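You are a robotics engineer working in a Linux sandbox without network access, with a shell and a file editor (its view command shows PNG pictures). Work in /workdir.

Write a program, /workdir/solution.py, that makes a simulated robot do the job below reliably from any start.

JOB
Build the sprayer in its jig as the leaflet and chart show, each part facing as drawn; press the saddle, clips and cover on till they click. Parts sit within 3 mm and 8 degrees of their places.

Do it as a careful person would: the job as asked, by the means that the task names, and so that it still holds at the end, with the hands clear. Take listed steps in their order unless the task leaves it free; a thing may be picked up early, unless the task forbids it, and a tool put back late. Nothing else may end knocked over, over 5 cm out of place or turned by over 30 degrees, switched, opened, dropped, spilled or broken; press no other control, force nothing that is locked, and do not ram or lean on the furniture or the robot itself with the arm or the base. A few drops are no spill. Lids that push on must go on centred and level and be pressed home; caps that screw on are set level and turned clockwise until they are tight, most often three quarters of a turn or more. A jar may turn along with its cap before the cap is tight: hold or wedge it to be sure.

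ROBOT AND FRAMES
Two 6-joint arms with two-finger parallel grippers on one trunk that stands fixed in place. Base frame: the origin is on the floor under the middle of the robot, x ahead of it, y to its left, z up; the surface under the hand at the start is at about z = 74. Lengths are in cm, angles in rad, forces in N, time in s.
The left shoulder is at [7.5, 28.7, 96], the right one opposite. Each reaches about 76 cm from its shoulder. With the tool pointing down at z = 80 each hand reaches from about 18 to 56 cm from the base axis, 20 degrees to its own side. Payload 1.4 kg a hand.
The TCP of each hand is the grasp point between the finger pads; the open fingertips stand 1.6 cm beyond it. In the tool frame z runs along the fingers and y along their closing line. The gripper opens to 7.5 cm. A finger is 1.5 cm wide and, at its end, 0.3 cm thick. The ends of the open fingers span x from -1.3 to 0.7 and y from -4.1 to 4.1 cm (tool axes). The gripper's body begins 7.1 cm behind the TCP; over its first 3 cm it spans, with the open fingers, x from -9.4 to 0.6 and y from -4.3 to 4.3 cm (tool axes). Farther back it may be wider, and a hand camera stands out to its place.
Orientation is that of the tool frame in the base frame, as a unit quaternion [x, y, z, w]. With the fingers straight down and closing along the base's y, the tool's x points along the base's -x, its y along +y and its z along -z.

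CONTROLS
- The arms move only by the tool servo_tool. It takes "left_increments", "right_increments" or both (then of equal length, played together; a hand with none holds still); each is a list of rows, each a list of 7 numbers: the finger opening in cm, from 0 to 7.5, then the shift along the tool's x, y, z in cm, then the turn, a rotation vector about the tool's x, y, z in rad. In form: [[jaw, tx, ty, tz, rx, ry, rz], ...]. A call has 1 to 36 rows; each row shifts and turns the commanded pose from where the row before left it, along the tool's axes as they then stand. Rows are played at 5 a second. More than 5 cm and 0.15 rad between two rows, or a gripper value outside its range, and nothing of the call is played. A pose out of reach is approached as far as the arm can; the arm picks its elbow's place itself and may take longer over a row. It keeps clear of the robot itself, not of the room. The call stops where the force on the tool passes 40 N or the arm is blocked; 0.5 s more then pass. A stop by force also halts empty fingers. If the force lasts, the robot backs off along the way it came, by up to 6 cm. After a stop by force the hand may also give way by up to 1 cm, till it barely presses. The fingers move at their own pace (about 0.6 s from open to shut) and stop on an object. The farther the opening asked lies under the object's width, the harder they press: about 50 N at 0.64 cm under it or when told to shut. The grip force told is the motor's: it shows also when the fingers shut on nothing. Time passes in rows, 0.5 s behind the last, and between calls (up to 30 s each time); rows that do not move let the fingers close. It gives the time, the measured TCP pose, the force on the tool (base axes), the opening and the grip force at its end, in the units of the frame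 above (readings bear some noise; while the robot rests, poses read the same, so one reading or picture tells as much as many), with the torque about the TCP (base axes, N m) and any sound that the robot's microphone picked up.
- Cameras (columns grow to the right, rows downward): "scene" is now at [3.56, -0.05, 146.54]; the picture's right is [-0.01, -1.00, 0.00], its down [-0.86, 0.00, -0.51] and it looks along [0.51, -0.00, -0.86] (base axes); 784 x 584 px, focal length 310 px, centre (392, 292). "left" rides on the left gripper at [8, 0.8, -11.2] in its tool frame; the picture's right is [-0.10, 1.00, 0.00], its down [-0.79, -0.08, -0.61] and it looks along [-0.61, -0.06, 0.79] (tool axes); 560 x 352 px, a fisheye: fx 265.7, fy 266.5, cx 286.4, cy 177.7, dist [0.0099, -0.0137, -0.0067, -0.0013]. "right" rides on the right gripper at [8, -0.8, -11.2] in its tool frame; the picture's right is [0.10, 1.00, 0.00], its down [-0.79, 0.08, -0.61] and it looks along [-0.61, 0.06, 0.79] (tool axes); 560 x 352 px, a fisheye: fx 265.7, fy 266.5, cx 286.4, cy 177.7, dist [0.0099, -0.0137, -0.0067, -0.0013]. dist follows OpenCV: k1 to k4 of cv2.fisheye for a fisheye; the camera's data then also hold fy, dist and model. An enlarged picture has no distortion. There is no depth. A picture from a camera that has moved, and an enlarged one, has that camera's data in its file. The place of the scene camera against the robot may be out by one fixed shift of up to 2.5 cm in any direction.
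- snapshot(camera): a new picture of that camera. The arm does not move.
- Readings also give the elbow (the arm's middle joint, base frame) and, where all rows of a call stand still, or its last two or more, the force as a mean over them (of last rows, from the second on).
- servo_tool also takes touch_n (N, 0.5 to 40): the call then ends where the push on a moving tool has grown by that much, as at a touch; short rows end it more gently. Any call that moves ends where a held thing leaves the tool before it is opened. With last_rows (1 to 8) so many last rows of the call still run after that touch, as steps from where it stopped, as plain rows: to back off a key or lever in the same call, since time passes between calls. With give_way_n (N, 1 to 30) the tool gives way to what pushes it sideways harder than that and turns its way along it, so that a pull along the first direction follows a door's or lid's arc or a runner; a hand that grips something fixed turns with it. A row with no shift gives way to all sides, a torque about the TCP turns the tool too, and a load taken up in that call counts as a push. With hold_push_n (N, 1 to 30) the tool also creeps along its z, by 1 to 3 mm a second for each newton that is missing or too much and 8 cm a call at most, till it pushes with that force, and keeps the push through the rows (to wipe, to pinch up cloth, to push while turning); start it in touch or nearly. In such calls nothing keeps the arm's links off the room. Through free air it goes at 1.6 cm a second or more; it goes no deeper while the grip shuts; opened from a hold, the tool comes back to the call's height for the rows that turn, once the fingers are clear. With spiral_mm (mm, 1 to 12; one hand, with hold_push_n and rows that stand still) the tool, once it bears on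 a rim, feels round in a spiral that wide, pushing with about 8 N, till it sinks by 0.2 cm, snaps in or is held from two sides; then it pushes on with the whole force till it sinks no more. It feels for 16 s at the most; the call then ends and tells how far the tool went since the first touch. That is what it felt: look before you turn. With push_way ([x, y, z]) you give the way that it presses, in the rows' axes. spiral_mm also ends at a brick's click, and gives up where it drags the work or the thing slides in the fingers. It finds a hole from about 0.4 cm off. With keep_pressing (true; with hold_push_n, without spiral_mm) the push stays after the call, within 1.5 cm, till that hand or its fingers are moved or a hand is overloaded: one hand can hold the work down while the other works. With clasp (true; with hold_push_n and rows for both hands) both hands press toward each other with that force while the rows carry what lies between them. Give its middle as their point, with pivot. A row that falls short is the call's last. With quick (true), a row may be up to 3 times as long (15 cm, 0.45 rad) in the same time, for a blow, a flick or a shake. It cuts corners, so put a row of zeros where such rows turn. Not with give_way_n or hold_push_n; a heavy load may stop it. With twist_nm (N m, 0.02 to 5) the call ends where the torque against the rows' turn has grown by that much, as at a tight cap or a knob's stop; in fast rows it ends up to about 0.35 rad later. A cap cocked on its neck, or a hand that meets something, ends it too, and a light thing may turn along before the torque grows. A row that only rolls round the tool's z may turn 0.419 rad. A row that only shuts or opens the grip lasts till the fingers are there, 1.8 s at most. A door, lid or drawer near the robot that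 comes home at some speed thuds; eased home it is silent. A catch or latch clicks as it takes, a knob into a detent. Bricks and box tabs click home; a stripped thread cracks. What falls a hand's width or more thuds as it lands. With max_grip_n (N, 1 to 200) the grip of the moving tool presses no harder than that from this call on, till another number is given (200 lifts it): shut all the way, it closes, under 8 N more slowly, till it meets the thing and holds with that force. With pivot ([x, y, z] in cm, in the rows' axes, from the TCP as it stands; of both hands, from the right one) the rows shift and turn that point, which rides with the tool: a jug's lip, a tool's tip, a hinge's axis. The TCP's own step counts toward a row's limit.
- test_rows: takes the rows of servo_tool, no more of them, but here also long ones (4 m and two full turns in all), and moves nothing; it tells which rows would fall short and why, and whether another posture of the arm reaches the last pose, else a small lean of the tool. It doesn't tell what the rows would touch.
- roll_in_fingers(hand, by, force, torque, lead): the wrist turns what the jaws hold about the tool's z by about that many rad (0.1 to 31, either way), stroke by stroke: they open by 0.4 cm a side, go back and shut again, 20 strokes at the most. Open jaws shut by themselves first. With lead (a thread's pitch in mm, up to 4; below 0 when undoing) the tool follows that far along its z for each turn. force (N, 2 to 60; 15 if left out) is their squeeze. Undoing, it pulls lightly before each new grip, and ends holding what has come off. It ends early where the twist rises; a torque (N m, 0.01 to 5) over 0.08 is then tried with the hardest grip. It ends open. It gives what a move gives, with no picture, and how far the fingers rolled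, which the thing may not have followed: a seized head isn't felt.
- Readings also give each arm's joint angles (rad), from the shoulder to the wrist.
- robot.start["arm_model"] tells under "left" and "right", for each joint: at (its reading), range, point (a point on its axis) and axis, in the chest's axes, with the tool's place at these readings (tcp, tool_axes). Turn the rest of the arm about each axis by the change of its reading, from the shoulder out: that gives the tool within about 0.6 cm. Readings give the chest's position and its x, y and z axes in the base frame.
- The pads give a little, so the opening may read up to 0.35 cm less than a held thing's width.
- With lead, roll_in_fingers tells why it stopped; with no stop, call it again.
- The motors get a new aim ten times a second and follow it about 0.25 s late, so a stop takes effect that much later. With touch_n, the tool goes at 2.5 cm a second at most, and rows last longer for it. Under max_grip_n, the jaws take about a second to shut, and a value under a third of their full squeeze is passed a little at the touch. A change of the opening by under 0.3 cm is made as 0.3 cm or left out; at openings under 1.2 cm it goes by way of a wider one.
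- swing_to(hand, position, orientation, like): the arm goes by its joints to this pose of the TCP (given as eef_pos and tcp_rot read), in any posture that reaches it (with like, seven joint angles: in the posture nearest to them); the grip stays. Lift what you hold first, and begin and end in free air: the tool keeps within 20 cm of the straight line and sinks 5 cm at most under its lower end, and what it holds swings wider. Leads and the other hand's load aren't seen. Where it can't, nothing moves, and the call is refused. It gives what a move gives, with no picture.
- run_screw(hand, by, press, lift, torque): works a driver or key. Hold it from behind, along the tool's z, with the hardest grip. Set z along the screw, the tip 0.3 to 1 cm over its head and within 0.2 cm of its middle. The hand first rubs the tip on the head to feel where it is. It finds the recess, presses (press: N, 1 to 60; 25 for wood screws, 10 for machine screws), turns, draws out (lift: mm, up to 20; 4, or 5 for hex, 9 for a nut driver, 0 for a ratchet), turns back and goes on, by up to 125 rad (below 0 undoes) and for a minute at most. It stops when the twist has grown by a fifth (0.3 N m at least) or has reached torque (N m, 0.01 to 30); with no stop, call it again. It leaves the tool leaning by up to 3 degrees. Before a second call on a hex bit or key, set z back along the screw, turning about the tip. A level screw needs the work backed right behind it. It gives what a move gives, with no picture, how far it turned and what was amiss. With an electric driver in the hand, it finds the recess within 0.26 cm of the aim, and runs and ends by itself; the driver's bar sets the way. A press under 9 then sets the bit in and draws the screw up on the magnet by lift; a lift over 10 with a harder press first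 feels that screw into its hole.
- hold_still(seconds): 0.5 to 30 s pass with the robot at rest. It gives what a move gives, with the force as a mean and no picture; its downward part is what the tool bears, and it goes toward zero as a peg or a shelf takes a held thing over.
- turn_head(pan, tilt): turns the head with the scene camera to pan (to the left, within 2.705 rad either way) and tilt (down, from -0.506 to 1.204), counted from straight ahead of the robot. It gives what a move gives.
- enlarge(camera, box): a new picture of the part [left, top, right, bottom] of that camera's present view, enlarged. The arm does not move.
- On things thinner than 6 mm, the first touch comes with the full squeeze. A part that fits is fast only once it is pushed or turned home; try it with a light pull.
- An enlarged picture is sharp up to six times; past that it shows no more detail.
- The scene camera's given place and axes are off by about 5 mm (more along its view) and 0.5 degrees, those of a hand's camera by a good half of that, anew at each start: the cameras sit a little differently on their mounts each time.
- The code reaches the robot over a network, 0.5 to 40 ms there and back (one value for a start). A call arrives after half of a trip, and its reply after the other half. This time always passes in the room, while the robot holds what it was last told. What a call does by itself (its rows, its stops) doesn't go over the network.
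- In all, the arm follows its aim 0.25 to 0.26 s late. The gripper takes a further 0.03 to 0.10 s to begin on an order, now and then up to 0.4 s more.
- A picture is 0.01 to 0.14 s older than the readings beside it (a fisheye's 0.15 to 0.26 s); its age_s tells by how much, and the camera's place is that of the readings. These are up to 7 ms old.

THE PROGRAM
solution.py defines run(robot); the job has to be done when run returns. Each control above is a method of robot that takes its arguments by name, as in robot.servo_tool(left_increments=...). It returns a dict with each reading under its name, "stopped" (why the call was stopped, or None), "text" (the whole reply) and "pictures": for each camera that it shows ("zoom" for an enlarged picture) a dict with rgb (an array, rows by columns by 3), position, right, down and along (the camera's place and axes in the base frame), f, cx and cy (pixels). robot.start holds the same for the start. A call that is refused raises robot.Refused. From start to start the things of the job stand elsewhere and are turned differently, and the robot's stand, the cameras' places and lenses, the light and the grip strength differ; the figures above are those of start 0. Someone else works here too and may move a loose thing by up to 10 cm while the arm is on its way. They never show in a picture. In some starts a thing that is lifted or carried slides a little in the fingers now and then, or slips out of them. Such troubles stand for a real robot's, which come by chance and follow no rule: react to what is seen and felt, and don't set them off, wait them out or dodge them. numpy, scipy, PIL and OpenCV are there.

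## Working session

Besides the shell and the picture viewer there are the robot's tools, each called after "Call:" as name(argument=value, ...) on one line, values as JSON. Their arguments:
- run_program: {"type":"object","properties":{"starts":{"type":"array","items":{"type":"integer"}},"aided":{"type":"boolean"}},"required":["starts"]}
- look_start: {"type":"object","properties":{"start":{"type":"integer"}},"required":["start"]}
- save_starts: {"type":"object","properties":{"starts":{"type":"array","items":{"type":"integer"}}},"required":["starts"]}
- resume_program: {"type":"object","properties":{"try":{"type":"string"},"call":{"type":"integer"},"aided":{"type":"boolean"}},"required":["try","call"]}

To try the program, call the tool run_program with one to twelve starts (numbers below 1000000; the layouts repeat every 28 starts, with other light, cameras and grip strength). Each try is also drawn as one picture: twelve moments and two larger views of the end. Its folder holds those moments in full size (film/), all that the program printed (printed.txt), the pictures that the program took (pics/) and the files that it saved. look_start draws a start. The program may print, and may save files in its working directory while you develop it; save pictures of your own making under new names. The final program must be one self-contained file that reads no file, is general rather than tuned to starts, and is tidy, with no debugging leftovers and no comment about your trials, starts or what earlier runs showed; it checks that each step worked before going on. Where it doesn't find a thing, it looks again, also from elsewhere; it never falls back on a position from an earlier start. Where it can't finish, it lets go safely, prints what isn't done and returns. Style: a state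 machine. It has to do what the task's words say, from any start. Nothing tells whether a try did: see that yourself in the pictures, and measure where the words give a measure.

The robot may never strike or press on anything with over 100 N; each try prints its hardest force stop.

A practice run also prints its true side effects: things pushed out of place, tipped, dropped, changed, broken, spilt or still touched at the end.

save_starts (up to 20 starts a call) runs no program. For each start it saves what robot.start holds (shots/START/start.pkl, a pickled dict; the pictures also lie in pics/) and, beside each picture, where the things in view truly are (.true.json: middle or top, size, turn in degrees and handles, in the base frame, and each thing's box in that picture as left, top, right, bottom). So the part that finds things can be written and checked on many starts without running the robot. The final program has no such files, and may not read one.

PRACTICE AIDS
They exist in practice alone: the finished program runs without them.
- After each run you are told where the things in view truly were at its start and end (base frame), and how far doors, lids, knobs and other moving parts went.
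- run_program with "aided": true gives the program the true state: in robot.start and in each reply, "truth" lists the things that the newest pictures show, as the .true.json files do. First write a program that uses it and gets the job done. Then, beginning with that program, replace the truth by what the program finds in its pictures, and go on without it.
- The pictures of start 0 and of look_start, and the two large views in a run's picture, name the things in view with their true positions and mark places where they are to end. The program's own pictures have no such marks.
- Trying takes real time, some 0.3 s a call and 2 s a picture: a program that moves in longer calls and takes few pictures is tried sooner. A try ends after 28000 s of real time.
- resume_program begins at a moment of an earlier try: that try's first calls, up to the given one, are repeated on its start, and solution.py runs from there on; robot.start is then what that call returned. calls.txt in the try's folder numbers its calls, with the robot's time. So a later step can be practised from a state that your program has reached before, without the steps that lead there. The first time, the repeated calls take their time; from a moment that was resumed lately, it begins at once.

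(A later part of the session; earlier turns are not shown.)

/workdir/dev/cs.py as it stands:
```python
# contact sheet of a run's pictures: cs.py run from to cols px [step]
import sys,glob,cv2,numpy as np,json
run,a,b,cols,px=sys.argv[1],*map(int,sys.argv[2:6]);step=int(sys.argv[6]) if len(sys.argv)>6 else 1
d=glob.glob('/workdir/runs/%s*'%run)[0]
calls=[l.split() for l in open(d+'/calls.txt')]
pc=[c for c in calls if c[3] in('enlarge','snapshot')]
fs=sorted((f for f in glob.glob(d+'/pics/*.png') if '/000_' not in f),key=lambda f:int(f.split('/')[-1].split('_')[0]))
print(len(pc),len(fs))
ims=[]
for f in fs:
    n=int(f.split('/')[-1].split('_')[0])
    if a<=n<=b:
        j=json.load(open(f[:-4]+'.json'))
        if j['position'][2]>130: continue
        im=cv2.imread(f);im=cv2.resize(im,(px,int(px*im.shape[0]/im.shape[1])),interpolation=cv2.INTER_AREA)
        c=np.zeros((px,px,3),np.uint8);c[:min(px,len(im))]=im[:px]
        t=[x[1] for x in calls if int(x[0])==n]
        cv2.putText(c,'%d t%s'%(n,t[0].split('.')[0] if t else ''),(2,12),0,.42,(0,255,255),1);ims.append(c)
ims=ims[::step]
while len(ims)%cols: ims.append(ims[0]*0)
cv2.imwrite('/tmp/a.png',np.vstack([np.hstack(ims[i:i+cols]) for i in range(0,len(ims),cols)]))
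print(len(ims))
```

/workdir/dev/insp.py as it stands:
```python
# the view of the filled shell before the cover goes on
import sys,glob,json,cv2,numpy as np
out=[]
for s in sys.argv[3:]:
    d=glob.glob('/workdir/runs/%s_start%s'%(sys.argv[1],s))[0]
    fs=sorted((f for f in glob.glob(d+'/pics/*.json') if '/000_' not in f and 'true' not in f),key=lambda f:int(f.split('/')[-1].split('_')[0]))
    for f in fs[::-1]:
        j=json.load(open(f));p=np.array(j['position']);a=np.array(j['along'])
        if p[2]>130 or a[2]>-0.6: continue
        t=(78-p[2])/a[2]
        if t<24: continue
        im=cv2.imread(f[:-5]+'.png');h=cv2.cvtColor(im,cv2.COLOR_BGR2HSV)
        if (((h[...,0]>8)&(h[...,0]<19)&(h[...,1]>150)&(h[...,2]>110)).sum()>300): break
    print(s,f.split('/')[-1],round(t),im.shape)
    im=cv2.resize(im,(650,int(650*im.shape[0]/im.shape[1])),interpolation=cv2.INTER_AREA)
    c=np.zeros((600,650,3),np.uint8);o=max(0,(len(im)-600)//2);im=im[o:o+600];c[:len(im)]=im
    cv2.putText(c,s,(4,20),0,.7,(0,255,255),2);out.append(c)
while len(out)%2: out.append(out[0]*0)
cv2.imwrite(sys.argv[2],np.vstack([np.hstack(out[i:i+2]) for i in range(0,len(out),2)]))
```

Call:
run_program(starts=[160,161,162,163,164,165,166,167,168,169,170,171])

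```text
start 160: the program ran to its end; ended at 1844 s after 1267 calls; force stops 0; side effects: none; picture: runs/050_start160/film.png
truly, at the start (base frame, cm): lower shell middle [68.5, 27.0, 75.8], turned -86.0 degrees; pump motor middle [49.5, 59.2, 75.3], turned 80.0 degrees; water pump middle [40.3, 4.3, 75.3], turned 0.0 degrees; inline filter middle [45.0, 20.6, 74.9], turned -168.0 degrees; inlet valve middle [43.1, 15.9, 75.0], turned 140.0 degrees; lamp board middle [44.5, 40.3, 76.4], turned -89.0 degrees; brass jet middle [42.3, 22.7, 74.8], turned 46.0 degrees; battery cell middle [74.7, -5.5, 75.4], turned 59.0 degrees; control board middle [48.6, -18.6, 76.1], turned -90.0 degrees; charging board middle [51.3, -24.8, 76.1], turned -90.0 degrees; trigger switch middle [45.1, -9.4, 75.5], turned -77.0 degrees; motor saddle middle [57.8, 9.7, 75.6], turned 178.0 degrees; cell clip middle [56.6, -40.8, 74.6], turned -13.0 degrees; cell clip middle [46.0, 0.8, 74.6], turned 133.0 degrees; vented cover middle [70.4, -22.3, 75.3], turned 100.0 degrees; kitting board middle [47.1, 37.9, 75.0], turned -89.0 degrees
truly, at the end (base frame, cm): lower shell middle [60.8, 7.0, 77.3], turned -91.0 degrees; pump motor middle [66.9, 13.2, 78.0], turned -91.0 degrees; water pump middle [66.8, 8.7, 78.1], turned -91.0 degrees; inline filter middle [66.7, 4.5, 78.0], turned -91.0 degrees; inlet valve middle [65.9, 0.8, 78.2], turned -91.0 degrees; lamp board middle [66.6, -1.1, 78.0], turned -90.0 degrees; brass jet middle [66.5, -2.9, 77.9], turned -91.0 degrees; battery cell middle [57.7, 14.5, 78.2], turned -91.0 degrees; control board middle [57.8, 7.9, 78.0], turned -91.0 degrees; charging board middle [52.7, 11.8, 78.0], turned -91.0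 degrees; trigger switch middle [63.0, 10.9, 78.3], turned -91.0 degrees; motor saddle middle [66.9, 13.5, 78.6], turned -92.0 degrees; cell clip middle [56.2, 14.5, 78.5], turned 90.0 degrees; cell clip middle [59.2, 14.5, 78.5], turned 89.0 degrees; vented cover middle [60.8, 7.0, 79.3], turned -91.0 degrees; kitting board middle [47.1, 37.9, 75.0], turned -89.0 degrees
The sprayer is built.

start 161: the program ran to its end; ended at 1309 s after 930 calls; force stops 0; side effects: none; picture: runs/050_start161/film.png
truly, at the start (base frame, cm): lower shell middle [59.8, 39.5, 75.8], turned -82.0 degrees; pump motor middle [47.3, 16.4, 76.3], turned 20.0 degrees; water pump middle [45.4, 56.4, 75.3], turned -136.0 degrees; inline filter middle [45.3, 35.1, 74.9], turned -107.0 degrees; inlet valve middle [29.7, 48.5, 75.6], turned 87.0 degrees; lamp board middle [35.0, 43.8, 76.4], turned -88.0 degrees; brass jet middle [42.4, 47.9, 75.6], turned -70.0 degrees; battery cell middle [38.5, -38.3, 74.9], turned 168.0 degrees; control board middle [37.6, -13.6, 76.1], turned -88.0 degrees; charging board middle [40.4, -19.6, 76.1], turned -88.0 degrees; trigger switch middle [45.1, -23.4, 75.1], turned -122.0 degrees; motor saddle middle [36.2, 63.5, 74.6], turned -174.0 degrees; cell clip middle [32.3, 4.6, 74.6], turned 111.0 degrees; cell clip middle [33.8, -40.4, 74.6], turned -105.0 degrees; vented cover middle [59.6, -19.7, 75.3], turned -80.0 degrees; kitting board middle [37.7, 41.4, 75.0], turned -88.0 degrees
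truly, at the end (base frame, cm): lower shell middle [50.8, 12.0, 77.3], turned -90.0 degrees; pump motor middle [56.8, 18.3, 78.0], turned -91.0 degrees; water pump middle [56.8, 13.8, 78.1], turned -90.0 degrees; inline filter middle [56.8, 9.7, 78.0], turned -90.0 degrees; inlet valve middle [56.0, 6.0, 78.2], turned -90.0 degrees; lamp board middle [56.8, 4.0, 78.0], turned -90.0 degrees; brass jet middle [56.8, 2.2, 77.9], turned -90.0 degrees; battery cell middle [47.5, 19.5, 78.2], turned -90.0 degrees; control board middle [47.8, 12.9, 78.0], turned -90.0 degrees; charging board middle [42.6, 16.7, 78.0], turned -90.0 degrees; trigger switch middle [52.9, 16.0, 78.3], turned 90.0 degrees; motor saddle middle [56.8, 18.6, 78.6], turned 91.0 degrees; cell clip middle [46.1, 19.5, 78.5], turned 90.0 degrees; vented cover middle [50.8, 12.0, 79.3], turned -90.0 degrees; kitting board middle [37.7, 41.4, 75.0], turned -88.0 degrees
The sprayer is built.

start 162: the program ran to its end; ended at 1291 s after 800 calls; force stops 0; side effects: fit control on the floor; picture: runs/050_start162/film.png
truly, at the start (base frame, cm): lower shell middle [55.7, 36.0, 75.8], turned -88.0 degrees; pump motor middle [41.8, 49.5, 76.1], turned 119.0 degrees; water pump middle [35.2, 32.6, 76.0], turned 65.0 degrees; inline filter middle [34.0, 22.2, 74.9], turned -59.0 degrees; inlet valve middle [58.1, 53.4, 75.0], turned -63.0 degrees; lamp board middle [35.8, 48.0, 76.4], turned -90.0 degrees; brass jet middle [48.7, 14.3, 75.8], turned -14.0 degrees; battery cell middle [63.8, 7.4, 75.5], turned -77.0 degrees; control board middle [37.1, -14.7, 76.1], turned -93.0 degrees; charging board middle [39.5, -21.0, 76.1], turned -93.0 degrees; trigger switch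 middle [53.2, -0.3, 76.1], turned -74.0 degrees; motor saddle middle [37.3, 59.1, 75.0], turned 135.0 degrees; cell clip middle [36.4, 19.6, 74.6], turned -13.0 degrees; cell clip middle [32.0, -6.3, 75.2], turned 99.0 degrees; vented cover middle [60.8, -21.6, 75.3], turned -100.0 degrees; kitting board middle [36.9, -19.4, 75.0], turned -93.0 degrees
truly, at the end (base frame, cm): lower shell middle [50.8, 11.9, 77.3], turned -91.0 degrees; pump motor middle [56.8, 18.2, 78.0], turned -92.0 degrees; water pump middle [56.8, 13.6, 78.1], turned -90.0 degrees; inline filter middle [56.7, 9.5, 78.0], turned -91.0 degrees; inlet valve middle [55.9, 5.9, 78.2], turned -91.0 degrees; lamp board middle [56.7, 3.9, 78.0], turned -91.0 degrees; brass jet middle [56.5, 2.1, 77.9], turned -92.0 degrees; battery cell middle [47.6, 19.4, 78.2], turned -91.0 degrees; control board middle [13.1, 58.5, 0.2], turned -85.0 degrees; charging board middle [42.6, 16.7, 78.0], turned -91.0 degrees; trigger switch middle [53.0, 15.9, 78.3], turned 89.0 degrees; motor saddle middle [37.3, 59.1, 75.0], turned 135.0 degrees; cell clip middle [36.4, 19.6, 74.6], turned -13.0 degrees; cell clip middle [32.2, -6.1, 75.1], turned 106.0 degrees; vented cover middle [60.8, -21.6, 75.3], turned -100.0 degrees; kitting board middle [38.4, 45.4, 75.0], turned -90.0 degrees
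Not done: control board, far cell clip, near cell clip, motor saddle, vented cover

start 163: the program ran to its end; ended at 1378 s after 946 calls; force stops 0; side effects: none; picture: runs/050_start163/film.png
truly, at the start (base frame, cm): lower shell middle [66.3, 23.3, 75.8], turned -96.0 degrees; pump motor middle [37.5, 41.7, 75.3], turned -54.0 degrees; water pump middle [57.5, -7.8, 76.3], turned 64.0 degrees; inline filter middle [70.4, -5.6, 74.9], turned -38.0 degrees; inlet valve middle [35.9, 10.4, 75.0], turned -44.0 degrees; lamp board middle [41.8, 23.4, 76.4], turned -91.0 degrees; brass jet middle [37.4, -10.5, 74.8], turned -80.0 degrees; battery cell middle [38.2, 3.6, 74.9], turned -141.0 degrees; control board middle [43.3, -33.9, 76.1], turned -92.0 degrees; charging board middle [45.8, -40.1, 76.1], turned -92.0 degrees; trigger switch middle [59.8, -54.3, 75.1], turned -5.0 degrees; motor saddle middle [36.0, 18.1, 74.6], turned -141.0 degrees; cell clip middle [48.7, -41.4, 75.4], turned -63.0 degrees; cell clip middle [49.5, -36.4, 75.1], turned -113.0 degrees; vented cover middle [62.0, -37.2, 75.3], turned -91.0 degrees; kitting board middle [43.2, -38.6, 75.0], turned -92.0 degrees
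truly, at the end (base frame, cm): lower shell middle [56.0, -8.1, 77.3], turned -90.0 degrees; pump motor middle [62.0, -1.7, 78.0], turned -91.0 degrees; water pump middle [61.9, -6.3, 78.1], turned -90.0 degrees; inline filter middle [61.8, -10.4, 78.0], turned -90.0 degrees; inlet valve middle [61.1, -14.1, 78.2], turned -90.0 degrees; lamp board middle [61.9, -16.1, 78.0], turned -91.0 degrees; brass jet middle [61.8, -17.8, 77.9], turned -90.0 degrees; battery cell middle [52.8, -0.6, 78.2], turned -90.0 degrees; control board middle [52.9, -7.1, 78.0], turned -90.0 degrees; charging board middle [47.7, -3.3, 78.0], turned -91.0 degrees; trigger switch middle [58.1, -4.1, 78.3], turned -90.0 degrees; motor saddle middle [62.0, -1.4, 78.6], turned 89.0 degrees; cell clip middle [51.2, -0.5, 78.5], turned 90.0 degrees; cell clip middle [54.2, -0.6, 78.5], turned 89.0 degrees; vented cover middle [56.0, -8.2, 79.4], turned -89.0 degrees; kitting board middle [43.2, -38.5, 75.0], turned -92.0 degrees
The sprayer is built.

start 164: the program ran to its end; ended at 1274 s after 895 calls; force stops 0; side effects: none; picture: runs/050_start164/film.png
truly, at the start (base frame, cm): lower shell middle [65.7, 42.4, 75.8], turned -77.0 degrees; pump motor middle [42.1, 24.3, 75.3], turned 77.0 degrees; water pump middle [39.4, 13.5, 75.3], turned 77.0 degrees; inline filter middle [53.7, 8.4, 75.9], turned -74.0 degrees; inlet valve middle [45.0, 61.4, 75.0], turned 139.0 degrees; lamp board middle [40.7, 45.0, 76.4], turned -90.0 degrees; brass jet middle [47.7, 42.6, 75.6], turned -65.0 degrees; battery cell middle [37.8, -28.5, 75.7], turned -131.0 degrees; control board middle [42.0, -15.7, 76.1], turned -95.0 degrees; charging board middle [44.1,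 -22.1, 76.1], turned -95.0 degrees; trigger switch middle [37.1, 1.4, 75.1], turned 105.0 degrees; motor saddle middle [55.3, 24.6, 75.6], turned 86.0 degrees; cell clip middle [46.1, -10.6, 75.4], turned 139.0 degrees; cell clip middle [41.4, -2.3, 74.6], turned 133.0 degrees; vented cover middle [60.1, -15.5, 75.3], turned -89.0 degrees; kitting board middle [43.3, 42.5, 75.0], turned -90.0 degrees
truly, at the end (base frame, cm): lower shell middle [55.9, 12.0, 77.3], turned -91.0 degrees; pump motor middle [61.9, 18.2, 78.0], turned -91.0 degrees; water pump middle [61.9, 13.7, 78.1], turned -91.0 degrees; inline filter middle [61.8, 9.6, 78.0], turned 89.0 degrees; lamp board middle [61.7, 3.9, 78.0], turned -91.0 degrees; brass jet middle [61.6, 2.1, 77.9], turned -94.0 degrees; battery cell middle [52.7, 19.5, 78.2], turned -91.0 degrees; control board middle [52.8, 12.9, 78.0], turned -91.0 degrees; charging board middle [47.7, 16.7, 78.0], turned -91.0 degrees; trigger switch middle [58.1, 15.9, 78.3], turned 89.0 degrees; motor saddle middle [61.9, 18.6, 78.6], turned 90.0 degrees; cell clip middle [51.2, 19.5, 78.5], turned 88.0 degrees; cell clip middle [54.2, 19.5, 78.5], turned 90.0 degrees; vented cover middle [55.9, 12.0, 79.3], turned -91.0 degrees; kitting board middle [43.3, 42.5, 75.0], turned -90.0 degrees; parts bin middle [0.0, -88.0, 91.0], turned -180.0 degrees
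The sprayer is built.

start 165: the program ran to its end; ended at 1481 s after 1011 calls; force stops 0; side effects: none; picture: runs/050_start165/film.png
truly, at the start (base frame, cm): lower shell middle [67.4, 28.3, 75.8], turned -85.0 degrees; pump motor middle [41.1, 24.5, 75.7], turned -155.0 degrees; water pump middle [62.5, 7.0, 76.3], turned -118.0 degrees; inline filter middle [51.4, 33.7, 75.7], turned 124.0 degrees; inlet valve middle [43.9, 49.4, 75.0], turned 35.0 degrees; lamp board middle [45.7, 35.0, 76.4], turned -90.0 degrees; brass jet middle [43.5, 15.1, 74.8], turned -59.0 degrees; battery cell middle [49.3, -40.2, 75.7], turned -131.0 degrees; control board middle [48.3, -23.8, 76.1], turned -90.0 degrees; charging board middle [50.9, -30.0, 76.1], turned -90.0 degrees; trigger switch middle [41.2, -3.9, 75.1], turned -118.0 degrees; motor saddle middle [50.0, -5.9, 75.6], turned -174.0 degrees; cell clip middle [74.7, -10.8, 74.6], turned 138.0 degrees; cell clip middle [55.2, -46.9, 74.6], turned 58.0 degrees; vented cover middle [67.4, -24.8, 75.3], turned -179.0 degrees; kitting board middle [48.3, 32.5, 75.0], turned -90.0 degrees
truly, at the end (base frame, cm): lower shell middle [60.9, 1.9, 77.3], turned -91.0 degrees; pump motor middle [66.9, 8.2, 78.0], turned -91.0 degrees; water pump middle [66.9, 3.6, 78.1], turned -91.0 degrees; inlet valve middle [65.9, -4.2, 78.2], turned -91.0 degrees; lamp board middle [66.6, -6.2, 78.0], turned -91.0 degrees; brass jet middle [66.6, -7.9, 77.9], turned -91.0 degrees; battery cell middle [57.7, 9.5, 78.2], turned -91.0 degrees; control board middle [57.9, 2.9, 78.0], turned -91.0 degrees; charging board middle [52.7, 6.8, 78.0], turned -91.0 degrees; trigger switch middle [63.1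, 5.9, 78.3], turned -91.0 degrees; motor saddle middle [67.0, 8.5, 78.6], turned -92.0 degrees; cell clip middle [59.2, 9.4, 78.5], turned 89.0 degrees; vented cover middle [60.9, 1.9, 79.3], turned -91.0 degrees; kitting board middle [48.3, 32.5, 75.0], turned -90.0 degrees
The sprayer is built.

start 166: the program ran to its end; ended at 1454 s after 1042 calls; force stops 0; side effects: none; picture: runs/050_start166/film.png
truly, at the start (base frame, cm): lower shell middle [61.4, 40.5, 75.8], turned -94.0 degrees; pump motor middle [38.9, 21.0, 75.3], turned 72.0 degrees; water pump middle [39.0, 51.5, 76.1], turned -115.0 degrees; inline filter middle [52.1, 14.3, 75.9], turned 53.0 degrees; inlet valve middle [53.0, 60.7, 75.0], turned -125.0 degrees; lamp board middle [39.4, 44.3, 76.4], turned -89.0 degrees; brass jet middle [41.9, 7.0, 74.8], turned -103.0 degrees; battery cell middle [60.8, 8.6, 75.9], turned 81.0 degrees; control board middle [47.4, -12.9, 76.1], turned -96.0 degrees; charging board middle [49.4, -19.3, 76.1], turned -96.0 degrees; trigger switch middle [37.5, -2.1, 75.1], turned 31.0 degrees; motor saddle middle [39.8, 13.4, 74.6], turned -9.0 degrees; cell clip middle [37.9, 8.0, 74.6], turned -55.0 degrees; cell clip middle [53.3, 4.2, 75.6], turned 160.0 degrees; vented cover middle [66.1, -19.8, 75.3], turned -94.0 degrees; kitting board middle [42.0, 41.8, 75.0], turned -89.0 degrees
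truly, at the end (base frame, cm): lower shell middle [55.8, 12.0, 77.3], turned -90.0 degrees; pump motor middle [61.8, 18.3, 78.0], turned -91.0 degrees; water pump middle [61.8, 13.7, 78.1], turned -90.0 degrees; inline filter middle [61.7, 9.7, 78.0], turned 91.0 degrees; inlet valve middle [61.0, 6.0, 78.2], turned -90.0 degrees; lamp board middle [61.7, 4.0, 78.0], turned -90.0 degrees; brass jet middle [61.7, 2.2, 77.9], turned -91.0 degrees; control board middle [52.7, 12.9, 78.0], turned -90.0 degrees; charging board middle [47.6, 16.7, 78.0], turned -90.0 degrees; trigger switch middle [57.9, 16.0, 78.3], turned -90.0 degrees; motor saddle middle [61.8, 18.6, 78.6], turned -89.0 degrees; cell clip middle [51.0, 19.5, 78.5], turned 90.0 degrees; vented cover middle [55.8, 12.0, 79.3], turned -90.0 degrees; kitting board middle [42.0, 41.9, 75.0], turned -89.0 degrees; parts bin middle [0.0, -88.0, 91.0], turned -180.0 degrees
The sprayer is built.

start 167: the program ran to its end; ended at 1480 s after 1053 calls; force stops 0; side effects: none; picture: runs/050_start167/film.png
truly, at the start (base frame, cm): lower shell middle [57.4, 37.9, 75.8], turned -89.0 degrees; pump motor middle [46.9, 23.0, 75.4], turned -123.0 degrees; water pump middle [31.2, 45.1, 75.3], turned 102.0 degrees; inline filter middle [36.4, 16.0, 74.9], turned -5.0 degrees; inlet valve middle [41.5, 55.7, 75.0], turned 164.0 degrees; lamp board middle [36.9, 37.5, 76.4], turned -89.0 degrees; brass jet middle [66.8, 6.3, 74.8], turned -152.0 degrees; battery cell middle [61.2, -12.4, 74.9], turned -17.0 degrees; control board middle [37.8, -18.2, 76.1], turned -91.0 degrees; charging board middle [40.4, -24.4, 76.1], turned -91.0 degrees; trigger switch middle [50.9, 3.7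, 76.1], turned -71.0 degrees; motor saddle middle [32.7, 24.8, 75.1], turned 150.0 degrees; cell clip middle [32.9, -2.2, 74.6], turned 122.0 degrees; cell clip middle [45.9, 1.9, 75.6], turned -121.0 degrees; vented cover middle [60.3, -34.3, 75.3], turned -67.0 degrees; kitting board middle [37.8, -22.8, 75.0], turned -91.0 degrees
truly, at the end (base frame, cm): lower shell middle [51.0, 7.0, 77.3], turned -90.0 degrees; pump motor middle [56.9, 13.4, 78.0], turned -90.0 degrees; water pump middle [56.9, 8.8, 78.1], turned -90.0 degrees; inline filter middle [56.9, 4.7, 78.0], turned 90.0 degrees; inlet valve middle [56.2, 1.0, 78.2], turned -90.0 degrees; lamp board middle [56.9, -1.0, 78.0], turned -90.0 degrees; brass jet middle [57.0, -2.7, 77.9], turned -87.0 degrees; control board middle [48.0, 7.9, 78.0], turned -90.0 degrees; trigger switch middle [53.1, 11.0, 78.3], turned 90.0 degrees; motor saddle middle [57.0, 13.7, 78.6], turned 89.0 degrees; cell clip middle [46.2, 14.5, 78.5], turned 90.0 degrees; cell clip middle [49.2, 14.5, 78.5], turned -90.0 degrees; vented cover middle [51.0, 7.0, 79.3], turned -90.0 degrees; kitting board middle [39.5, 35.0, 75.0], turned -89.0 degrees; kitting board middle [37.8, -22.8, 75.0], turned -91.0 degrees
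The sprayer is built.

start 168: the program ran to its end; ended at 1244 s after 867 calls; force stops 0; side effects: none; picture: runs/050_start168/film.png
truly, at the start (base frame, cm): lower shell middle [58.9, 27.9, 75.8], turned -93.0 degrees; pump motor middle [39.7, 12.3, 75.3], turned 53.0 degrees; water pump middle [33.3, 13.5, 75.7], turned -171.0 degrees; inline filter middle [36.4, 18.2, 75.7], turned -15.0 degrees; inlet valve middle [34.3, 42.0, 75.6], turned -11.0 degrees; lamp board middle [35.7, 30.0, 76.4], turned -90.0 degrees; brass jet middle [35.4, 5.6, 74.8], turned -95.0 degrees; battery cell middle [34.0, 0.0, 74.9], turned -122.0 degrees; control board middle [38.4, -33.2, 76.1], turned -84.0 degrees; charging board middle [41.6, -39.1, 76.1], turned -84.0 degrees; trigger switch middle [57.8, -20.0, 75.1], turned -51.0 degrees; motor saddle middle [42.4, 43.7, 74.6], turned -127.0 degrees; cell clip middle [35.8, -19.1, 74.6], turned 64.0 degrees; cell clip middle [33.2, -10.8, 74.6], turned 110.0 degrees; vented cover middle [56.7, -34.3, 75.3], turned -92.0 degrees; kitting board middle [38.3, 27.5, 75.0], turned -90.0 degrees
truly, at the end (base frame, cm): lower shell middle [50.8, -3.1, 77.3], turned -91.0 degrees; pump motor middle [56.9, 3.2, 78.0], turned -90.0 degrees; water pump middle [56.8, -1.4, 78.1], turned -91.0 degrees; inline filter middle [56.7, -5.4, 78.0], turned -91.0 degrees; inlet valve middle [55.9, -9.2, 78.2], turned -91.0 degrees; lamp board middle [56.6, -11.1, 78.0], turned -91.0 degrees; brass jet middle [56.6, -12.9, 78.0], turned -89.0 degrees; battery cell middle [47.7, 4.5, 78.2], turned -91.0 degrees; control board middle [47.8, -2.1, 78.0], turned -91.0 degrees; charging board middle [42.6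, 1.7, 78.0], turned -91.0 degrees; trigger switch middle [53.0, 0.9, 78.3], turned -91.0 degrees; motor saddle middle [56.9, 3.5, 78.6], turned -90.0 degrees; cell clip middle [46.1, 4.5, 78.5], turned 91.0 degrees; cell clip middle [49.1, 4.4, 78.5], turned 90.0 degrees; vented cover middle [50.8, -3.1, 79.3], turned -90.0 degrees; kitting board middle [38.8, -37.7, 75.0], turned -84.0 degrees
The sprayer is built.

start 169: the program ran to its end; ended at 1400 s after 968 calls; force stops 0; side effects: none; picture: runs/050_start169/film.png
truly, at the start (base frame, cm): lower shell middle [54.9, 32.3, 75.8], turned -89.0 degrees; pump motor middle [46.1, 49.1, 75.3], turned 149.0 degrees; water pump middle [56.4, 14.1, 76.3], turned -67.0 degrees; inline filter middle [48.6, -1.7, 75.9], turned 55.0 degrees; inlet valve middle [47.4, 17.9, 75.0], turned 177.0 degrees; lamp board middle [35.7, 35.0, 76.4], turned -90.0 degrees; brass jet middle [49.0, 7.3, 75.8], turned 59.0 degrees; battery cell middle [33.1, 3.2, 74.9], turned 6.0 degrees; control board middle [39.4, -25.8, 76.1], turned -88.0 degrees; charging board middle [42.2, -31.9, 76.1], turned -88.0 degrees; trigger switch middle [36.0, -41.4, 75.9], turned -151.0 degrees; motor saddle middle [32.6, 15.0, 74.6], turned 163.0 degrees; cell clip middle [31.8, -9.6, 74.6], turned -127.0 degrees; cell clip middle [30.0, -31.3, 74.6], turned -50.0 degrees; vented cover middle [60.3, -21.6, 75.3], turned 6.0 degrees; kitting board middle [39.5, -30.5, 75.0], turned -88.0 degrees
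truly, at the end (base frame, cm): lower shell middle [50.9, 2.0, 77.3], turned -91.0 degrees; pump motor middle [57.0, 8.3, 78.0], turned -91.0 degrees; water pump middle [56.9, 3.7, 78.1], turned -91.0 degrees; inlet valve middle [56.0, -4.1, 78.2], turned -91.0 degrees; lamp board middle [56.8, -6.1, 78.0], turned -91.0 degrees; brass jet middle [56.7, -7.9, 77.9], turned -91.0 degrees; battery cell middle [47.7, 9.6, 78.2], turned -91.0 degrees; control board middle [47.9, 2.9, 78.0], turned -91.0 degrees; charging board middle [42.7, 6.8, 78.0], turned -91.0 degrees; trigger switch middle [53.1, 5.9, 78.3], turned -90.0 degrees; motor saddle middle [56.9, 8.6, 78.6], turned 89.0 degrees; cell clip middle [46.2, 9.5, 78.5], turned 87.0 degrees; cell clip middle [49.2, 9.5, 78.5], turned 91.0 degrees; vented cover middle [50.9, 2.0, 79.3], turned -91.0 degrees; kitting board middle [38.3, 32.5, 75.0], turned -90.0 degrees; kitting board middle [39.5, -30.5, 75.0], turned -88.0 degrees
The sprayer is built.

start 170: the program ran to its end; ended at 1307 s after 904 calls; force stops 0; side effects: none; picture: runs/050_start170/film.png
truly, at the start (base frame, cm): lower shell middle [61.5, 35.3, 75.8], turned -95.0 degrees; pump motor middle [45.7, 53.0, 75.3], turned -138.0 degrees; water pump middle [61.2, 13.8, 76.3], turned -102.0 degrees; inline filter middle [56.6, -3.3, 75.9], turned -108.0 degrees; inlet valve middle [45.7, 32.8, 75.8], turned 32.0 degrees; lamp board middle [40.1, 34.1, 76.4], turned -87.0 degrees; brass jet middle [40.2, 1.7, 74.8], turned -85.0 degrees; battery cell middle [46.2, -2.6, 75.9], turned -76.0 degrees; control board middle [43.3, -23.8, 76.1], turned -90.0 degrees; charging board middle [45.9, -30.0, 76.1],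 turned -90.0 degrees; trigger switch middle [46.5, -16.6, 75.9], turned 116.0 degrees; motor saddle middle [37.4, -7.8, 74.6], turned 38.0 degrees; cell clip middle [36.0, -35.3, 74.6], turned -5.0 degrees; cell clip middle [53.9, -15.3, 74.6], turned -41.0 degrees; vented cover middle [61.5, -33.5, 75.3], turned -82.0 degrees; kitting board middle [43.3, -28.5, 75.0], turned -90.0 degrees
truly, at the end (base frame, cm): lower shell middle [56.0, 1.9, 77.3], turned -90.0 degrees; pump motor middle [62.0, 8.3, 78.0], turned -90.0 degrees; inline filter middle [61.9, -0.4, 78.0], turned -90.0 degrees; inlet valve middle [61.2, -4.1, 78.2], turned -91.0 degrees; lamp board middle [61.9, -6.1, 78.0], turned -90.0 degrees; brass jet middle [61.9, -7.8, 77.9], turned -90.0 degrees; battery cell middle [52.7, 9.5, 78.2], turned -90.0 degrees; control board middle [53.0, 2.9, 78.0], turned -90.0 degrees; charging board middle [47.7, 6.6, 78.0], turned -90.0 degrees; trigger switch middle [58.1, 6.0, 78.3], turned 90.0 degrees; motor saddle middle [62.0, 8.6, 78.6], turned -91.0 degrees; cell clip middle [51.2, 9.5, 78.5], turned 90.0 degrees; cell clip middle [54.2, 9.4, 78.5], turned 90.0 degrees; vented cover middle [56.0, 1.8, 79.4], turned -89.0 degrees; kitting board middle [42.9, 31.6, 75.0], turned -87.0 degrees; kitting board middle [43.3, -28.5, 75.0], turned -90.0 degrees
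The sprayer is built.

start 171: the program ran to its end; ended at 1390 s after 966 calls; force stops 0; side effects: none; picture: runs/050_start171/film.png
truly, at the start (base frame, cm): lower shell middle [56.0, 19.8, 75.8], turned -97.0 degrees; pump motor middle [49.7, 42.2, 75.3], turned 25.0 degrees; water pump middle [28.3, -9.4, 75.3], turned -134.0 degrees; inline filter middle [63.5, -5.6, 74.9], turned -103.0 degrees; inlet valve middle [37.8, 33.2, 75.5], turned -8.0 degrees; lamp board middle [28.9, 30.3, 76.4], turned -86.0 degrees; brass jet middle [27.6, 33.4, 75.6], turned -21.0 degrees; battery cell middle [45.0, -7.4, 75.9], turned -145.0 degrees; control board middle [33.9, -30.7, 76.1], turned -90.0 degrees; charging board middle [36.5, -36.9, 76.1], turned -90.0 degrees; trigger switch middle [30.0, -54.0, 75.1], turned 134.0 degrees; motor saddle middle [30.2, 8.6, 74.6], turned 171.0 degrees; cell clip middle [26.2, -35.3, 74.6], turned -113.0 degrees; cell clip middle [55.8, -21.6, 74.6], turned 49.0 degrees; vented cover middle [54.1, -36.1, 75.3], turned -89.0 degrees; kitting board middle [31.6, 28.0, 75.0], turned -86.0 degrees
truly, at the end (base frame, cm): lower shell middle [46.0, -3.0, 77.3], turned -90.0 degrees; pump motor middle [51.9, 3.3, 78.0], turned -91.0 degrees; water pump middle [51.9, -1.2, 78.1], turned -91.0 degrees; inlet valve middle [51.2, -9.1, 78.2], turned -90.0 degrees; lamp board middle [51.9, -11.0, 78.0], turned -90.0 degrees; brass jet middle [51.9, -12.8, 77.9], turned -90.0 degrees; battery cell middle [42.8, 4.4, 78.2], turned -91.0 degrees; control board middle [43.0, -2.0, 78.0], turned -90.0 degrees; charging board middle [37.8, 1.7, 78.0], turned -90.0 degrees; trigger switch middle [48.1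, 0.9, 78.3], turned -90.0 degrees; motor saddle middle [52.0, 3.7, 78.6], turned 90.0 degrees; cell clip middle [44.2, 4.5, 78.5], turned 89.0 degrees; cell clip middle [41.2, 4.5, 78.5], turned 90.0 degrees; vented cover middle [46.0, -3.0, 79.3], turned -91.0 degrees; kitting board middle [33.9, -35.4, 75.0], turned -90.0 degrees; kitting board middle [31.6, 28.0, 75.0], turned -86.0 degrees
The sprayer is built.
```

```bash
cd /workdir; python3 dev/insp.py 050 /tmp/b3.png 161 164 165 166 167 169 170 171 | tr '\n' ';'; python3 - <<'E'
import cv2
im=cv2.imread('/tmp/b3.png');h=im.shape[0]//2
import numpy as np
cv2.imwrite('/tmp/b3.png',cv2.resize(np.hstack([im[:h],im[h:]]),None,fx=.6,fy=.6,interpolation=cv2.INTER_AREA))
E
echo; ls runs/050_start162/pics/*.png | sed 's/.*\///;s/_.*//' | sort -n | tail -110 | tr '\n' ' '; echo; awk '$1>=500' runs/050_start162/calls.txt | grep -v "servo_tool$\|enlarge$" | head -30
```

```text
161 918_zoom.json 28 (560, 560, 3);164 895_zoom.json 27 (560, 560, 3);165 1004_zoom.json 27 (560, 560, 3);166 1030_zoom.json 27 (560, 560, 3);167 1044_zoom.json 27 (560, 560, 3);169 965_zoom.json 28 (560, 560, 3);170 897_zoom.json 27 (560, 560, 3);171 958_zoom.json 27 (560, 560, 3);
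661 663 665 668 670 672 674 676 678 681 683 685 688 689 690 691 692 693 694 695 696 698 700 702 704 706 708 710 712 714 717 718 720 721 723 724 726 727 728 729 730 731 732 733 734 736 739 741 743 745 747 749 751 754 756 757 760 761 763 764 766 767 768 769 770 771 772 773 774 776 778 780 782 784 786 788 790 792 794 796 799 801 804 806 808 810 811 812 813 814 815 816 817 818 820 822 824 826 828 830 832 834 836 838 840 842 845 848 850 852 
595 855.2 s snapshot
639 950.8 s snapshot
676 1021.7 s snapshot
715 1107.7 s snapshot
758 1199.6 s snapshot
```

View /workdir/runs/050_start162/film.png

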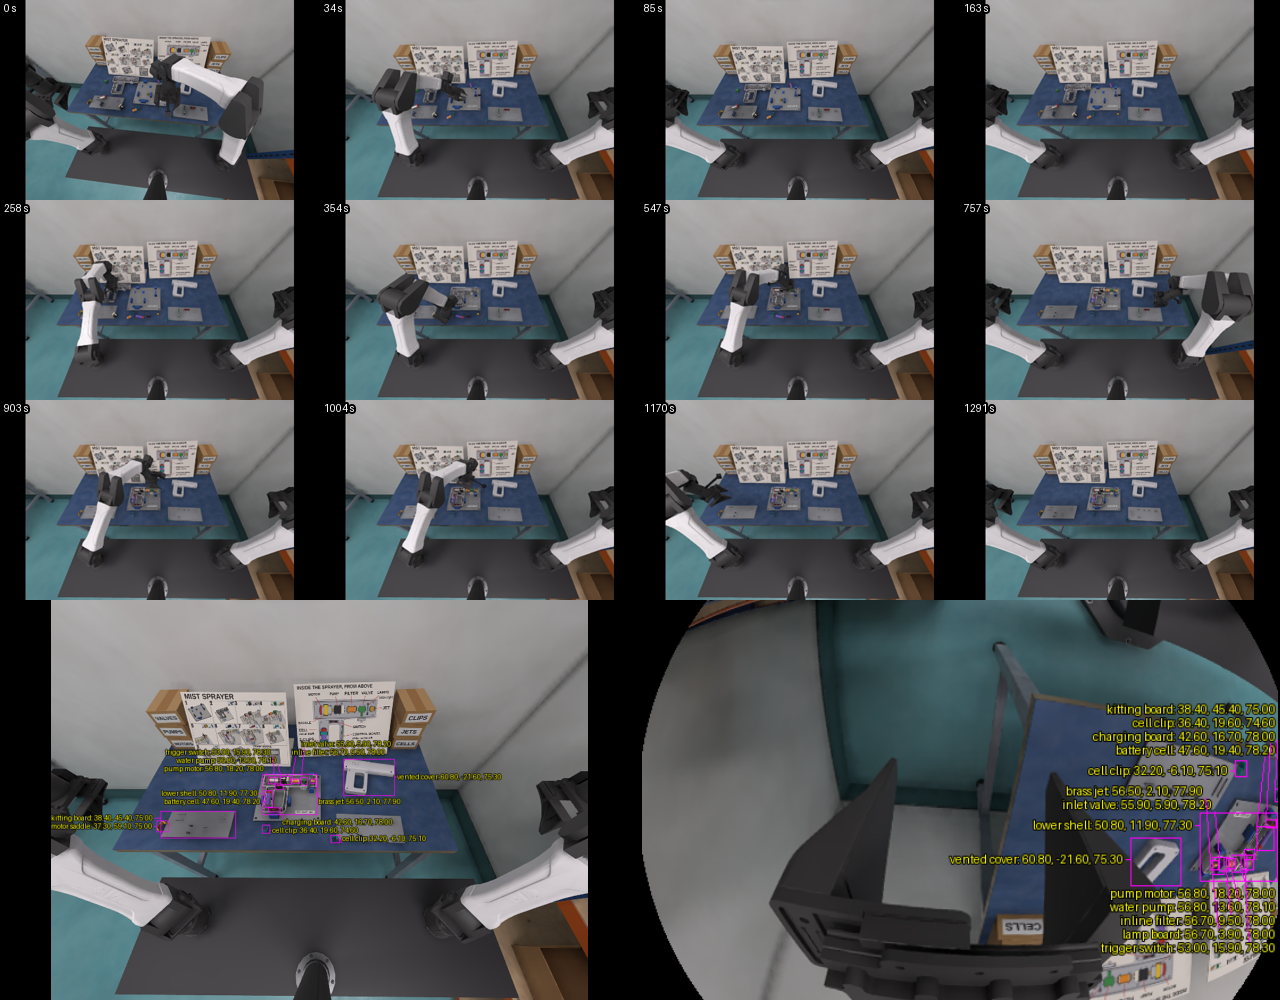

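```bash
cd /workdir; timeout 60 python3 dev/cs.py 050_start162 590 636 6 215; sed -n '560,597p' runs/050_start162/calls.txt | awk '{printf "%s:%s:%s ",$1,$2,substr($4,1,3)}'
```

```text
297 297
12
560:799.4:ser 561:800.4:ser 562:801.3:ser 563:802.3:ser 564:803.8:ser 565:805.4:ser 566:806.9:ser 567:807.9:ser 568:808.8:ser 569:808.9:enl 570:810.0:ser 571:811.5:ser 572:813.5:ser 573:815.2:ser 574:815.2:enl 575:815.3:enl 576:820.6:ser 577:820.7:enl 578:820.8:enl 579:828.6:ser 580:834.1:ser 581:834.2:enl 582:836.2:ser 583:836.3:enl 584:837.3:ser 585:839.4:ser 586:840.4:ser 587:841.3:ser 588:842.3:ser 589:843.2:ser 590:844.8:ser 591:846.3:ser 592:847.6:ser 593:849.6:ser 594:855.2:ser 595:855.2:sna 596:855.2:enl 597:855.3:enl 
```

View /tmp/a.png

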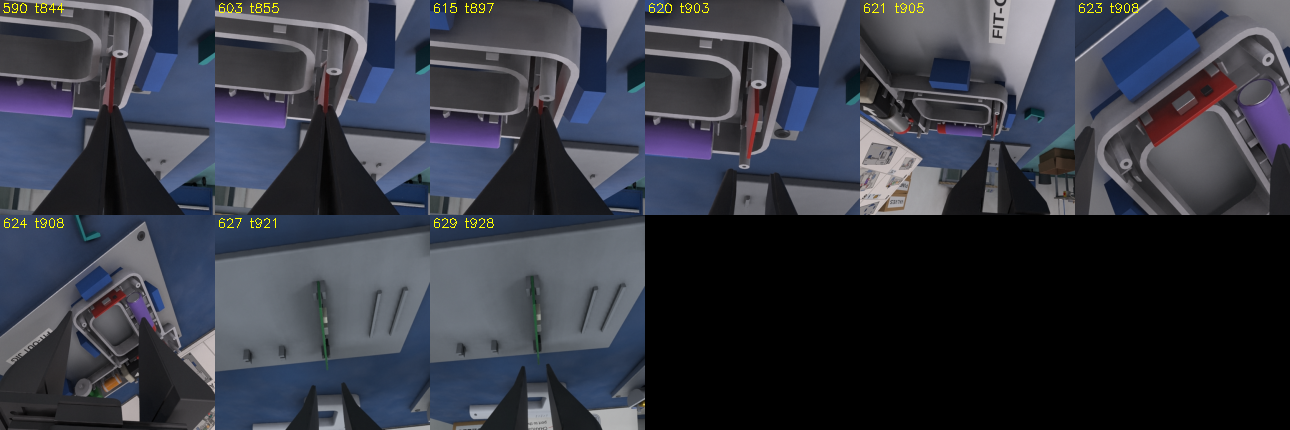

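View /tmp/b3.png

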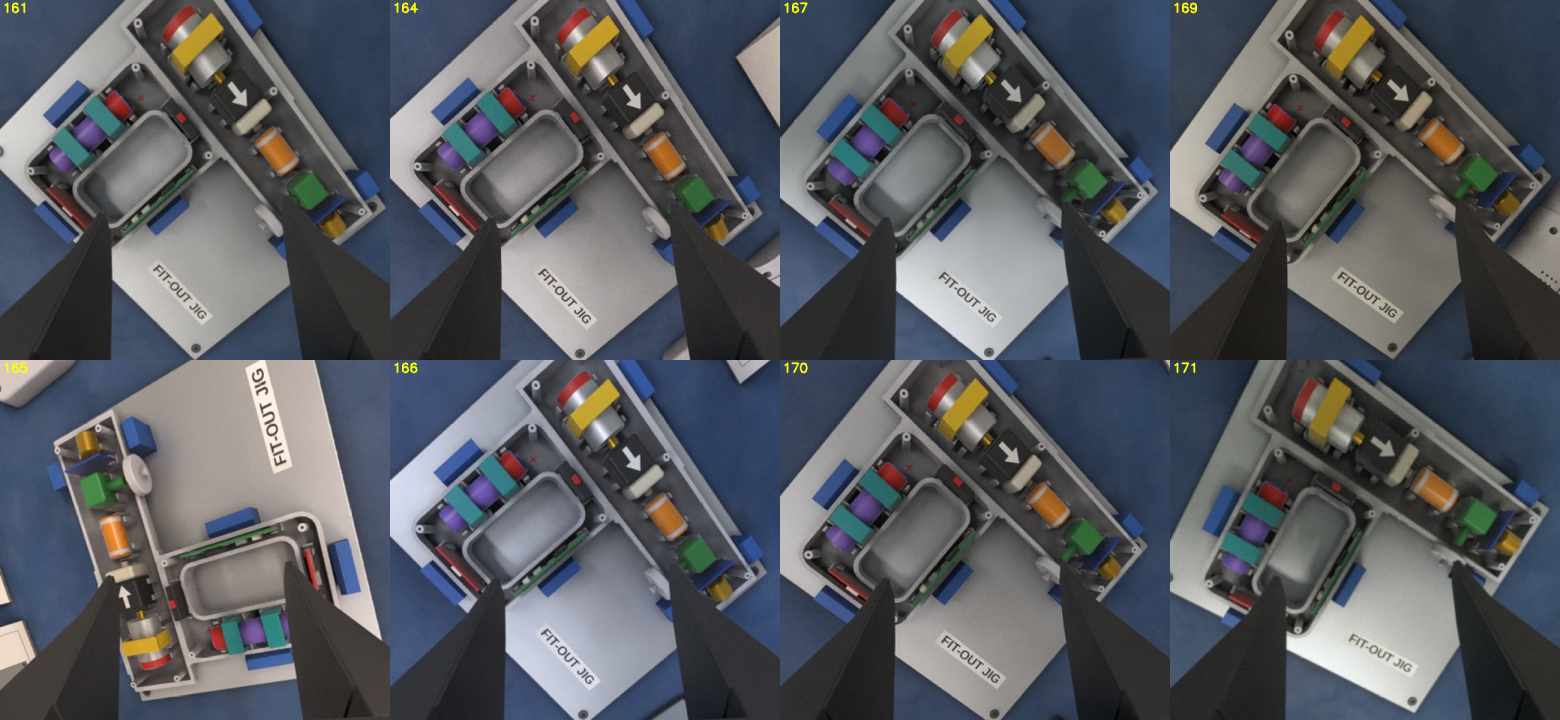

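```bash
cd /workdir; timeout 60 python3 dev/cs.py 050_start162 629 662 4 300; ls runs/050_start162/pics/*.png | sed 's/.*\///;s/_.*//' | sort -n | awk '$1>=625 && $1<=662' | tr '\n' ' '; cmp solution.py dev/final_049.py && cmp solution.py runs/050_start171/solution.py && echo same
```

```text
297 297
8
627 629 642 643 644 645 646 647 648 649 650 652 655 657 659 661 same
```

View /tmp/a.png

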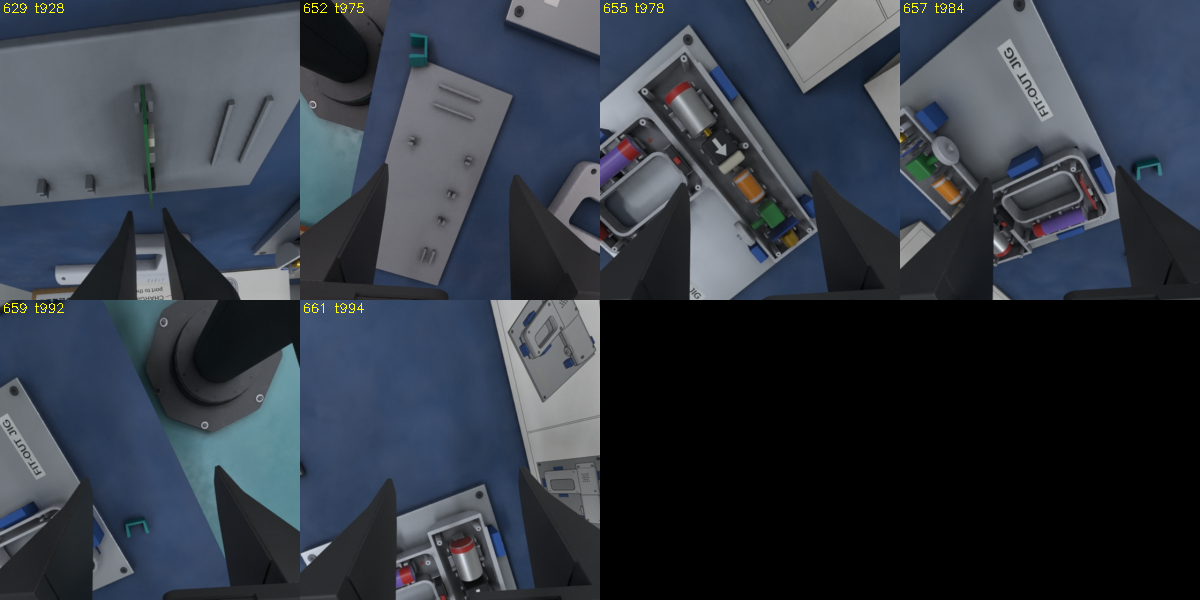

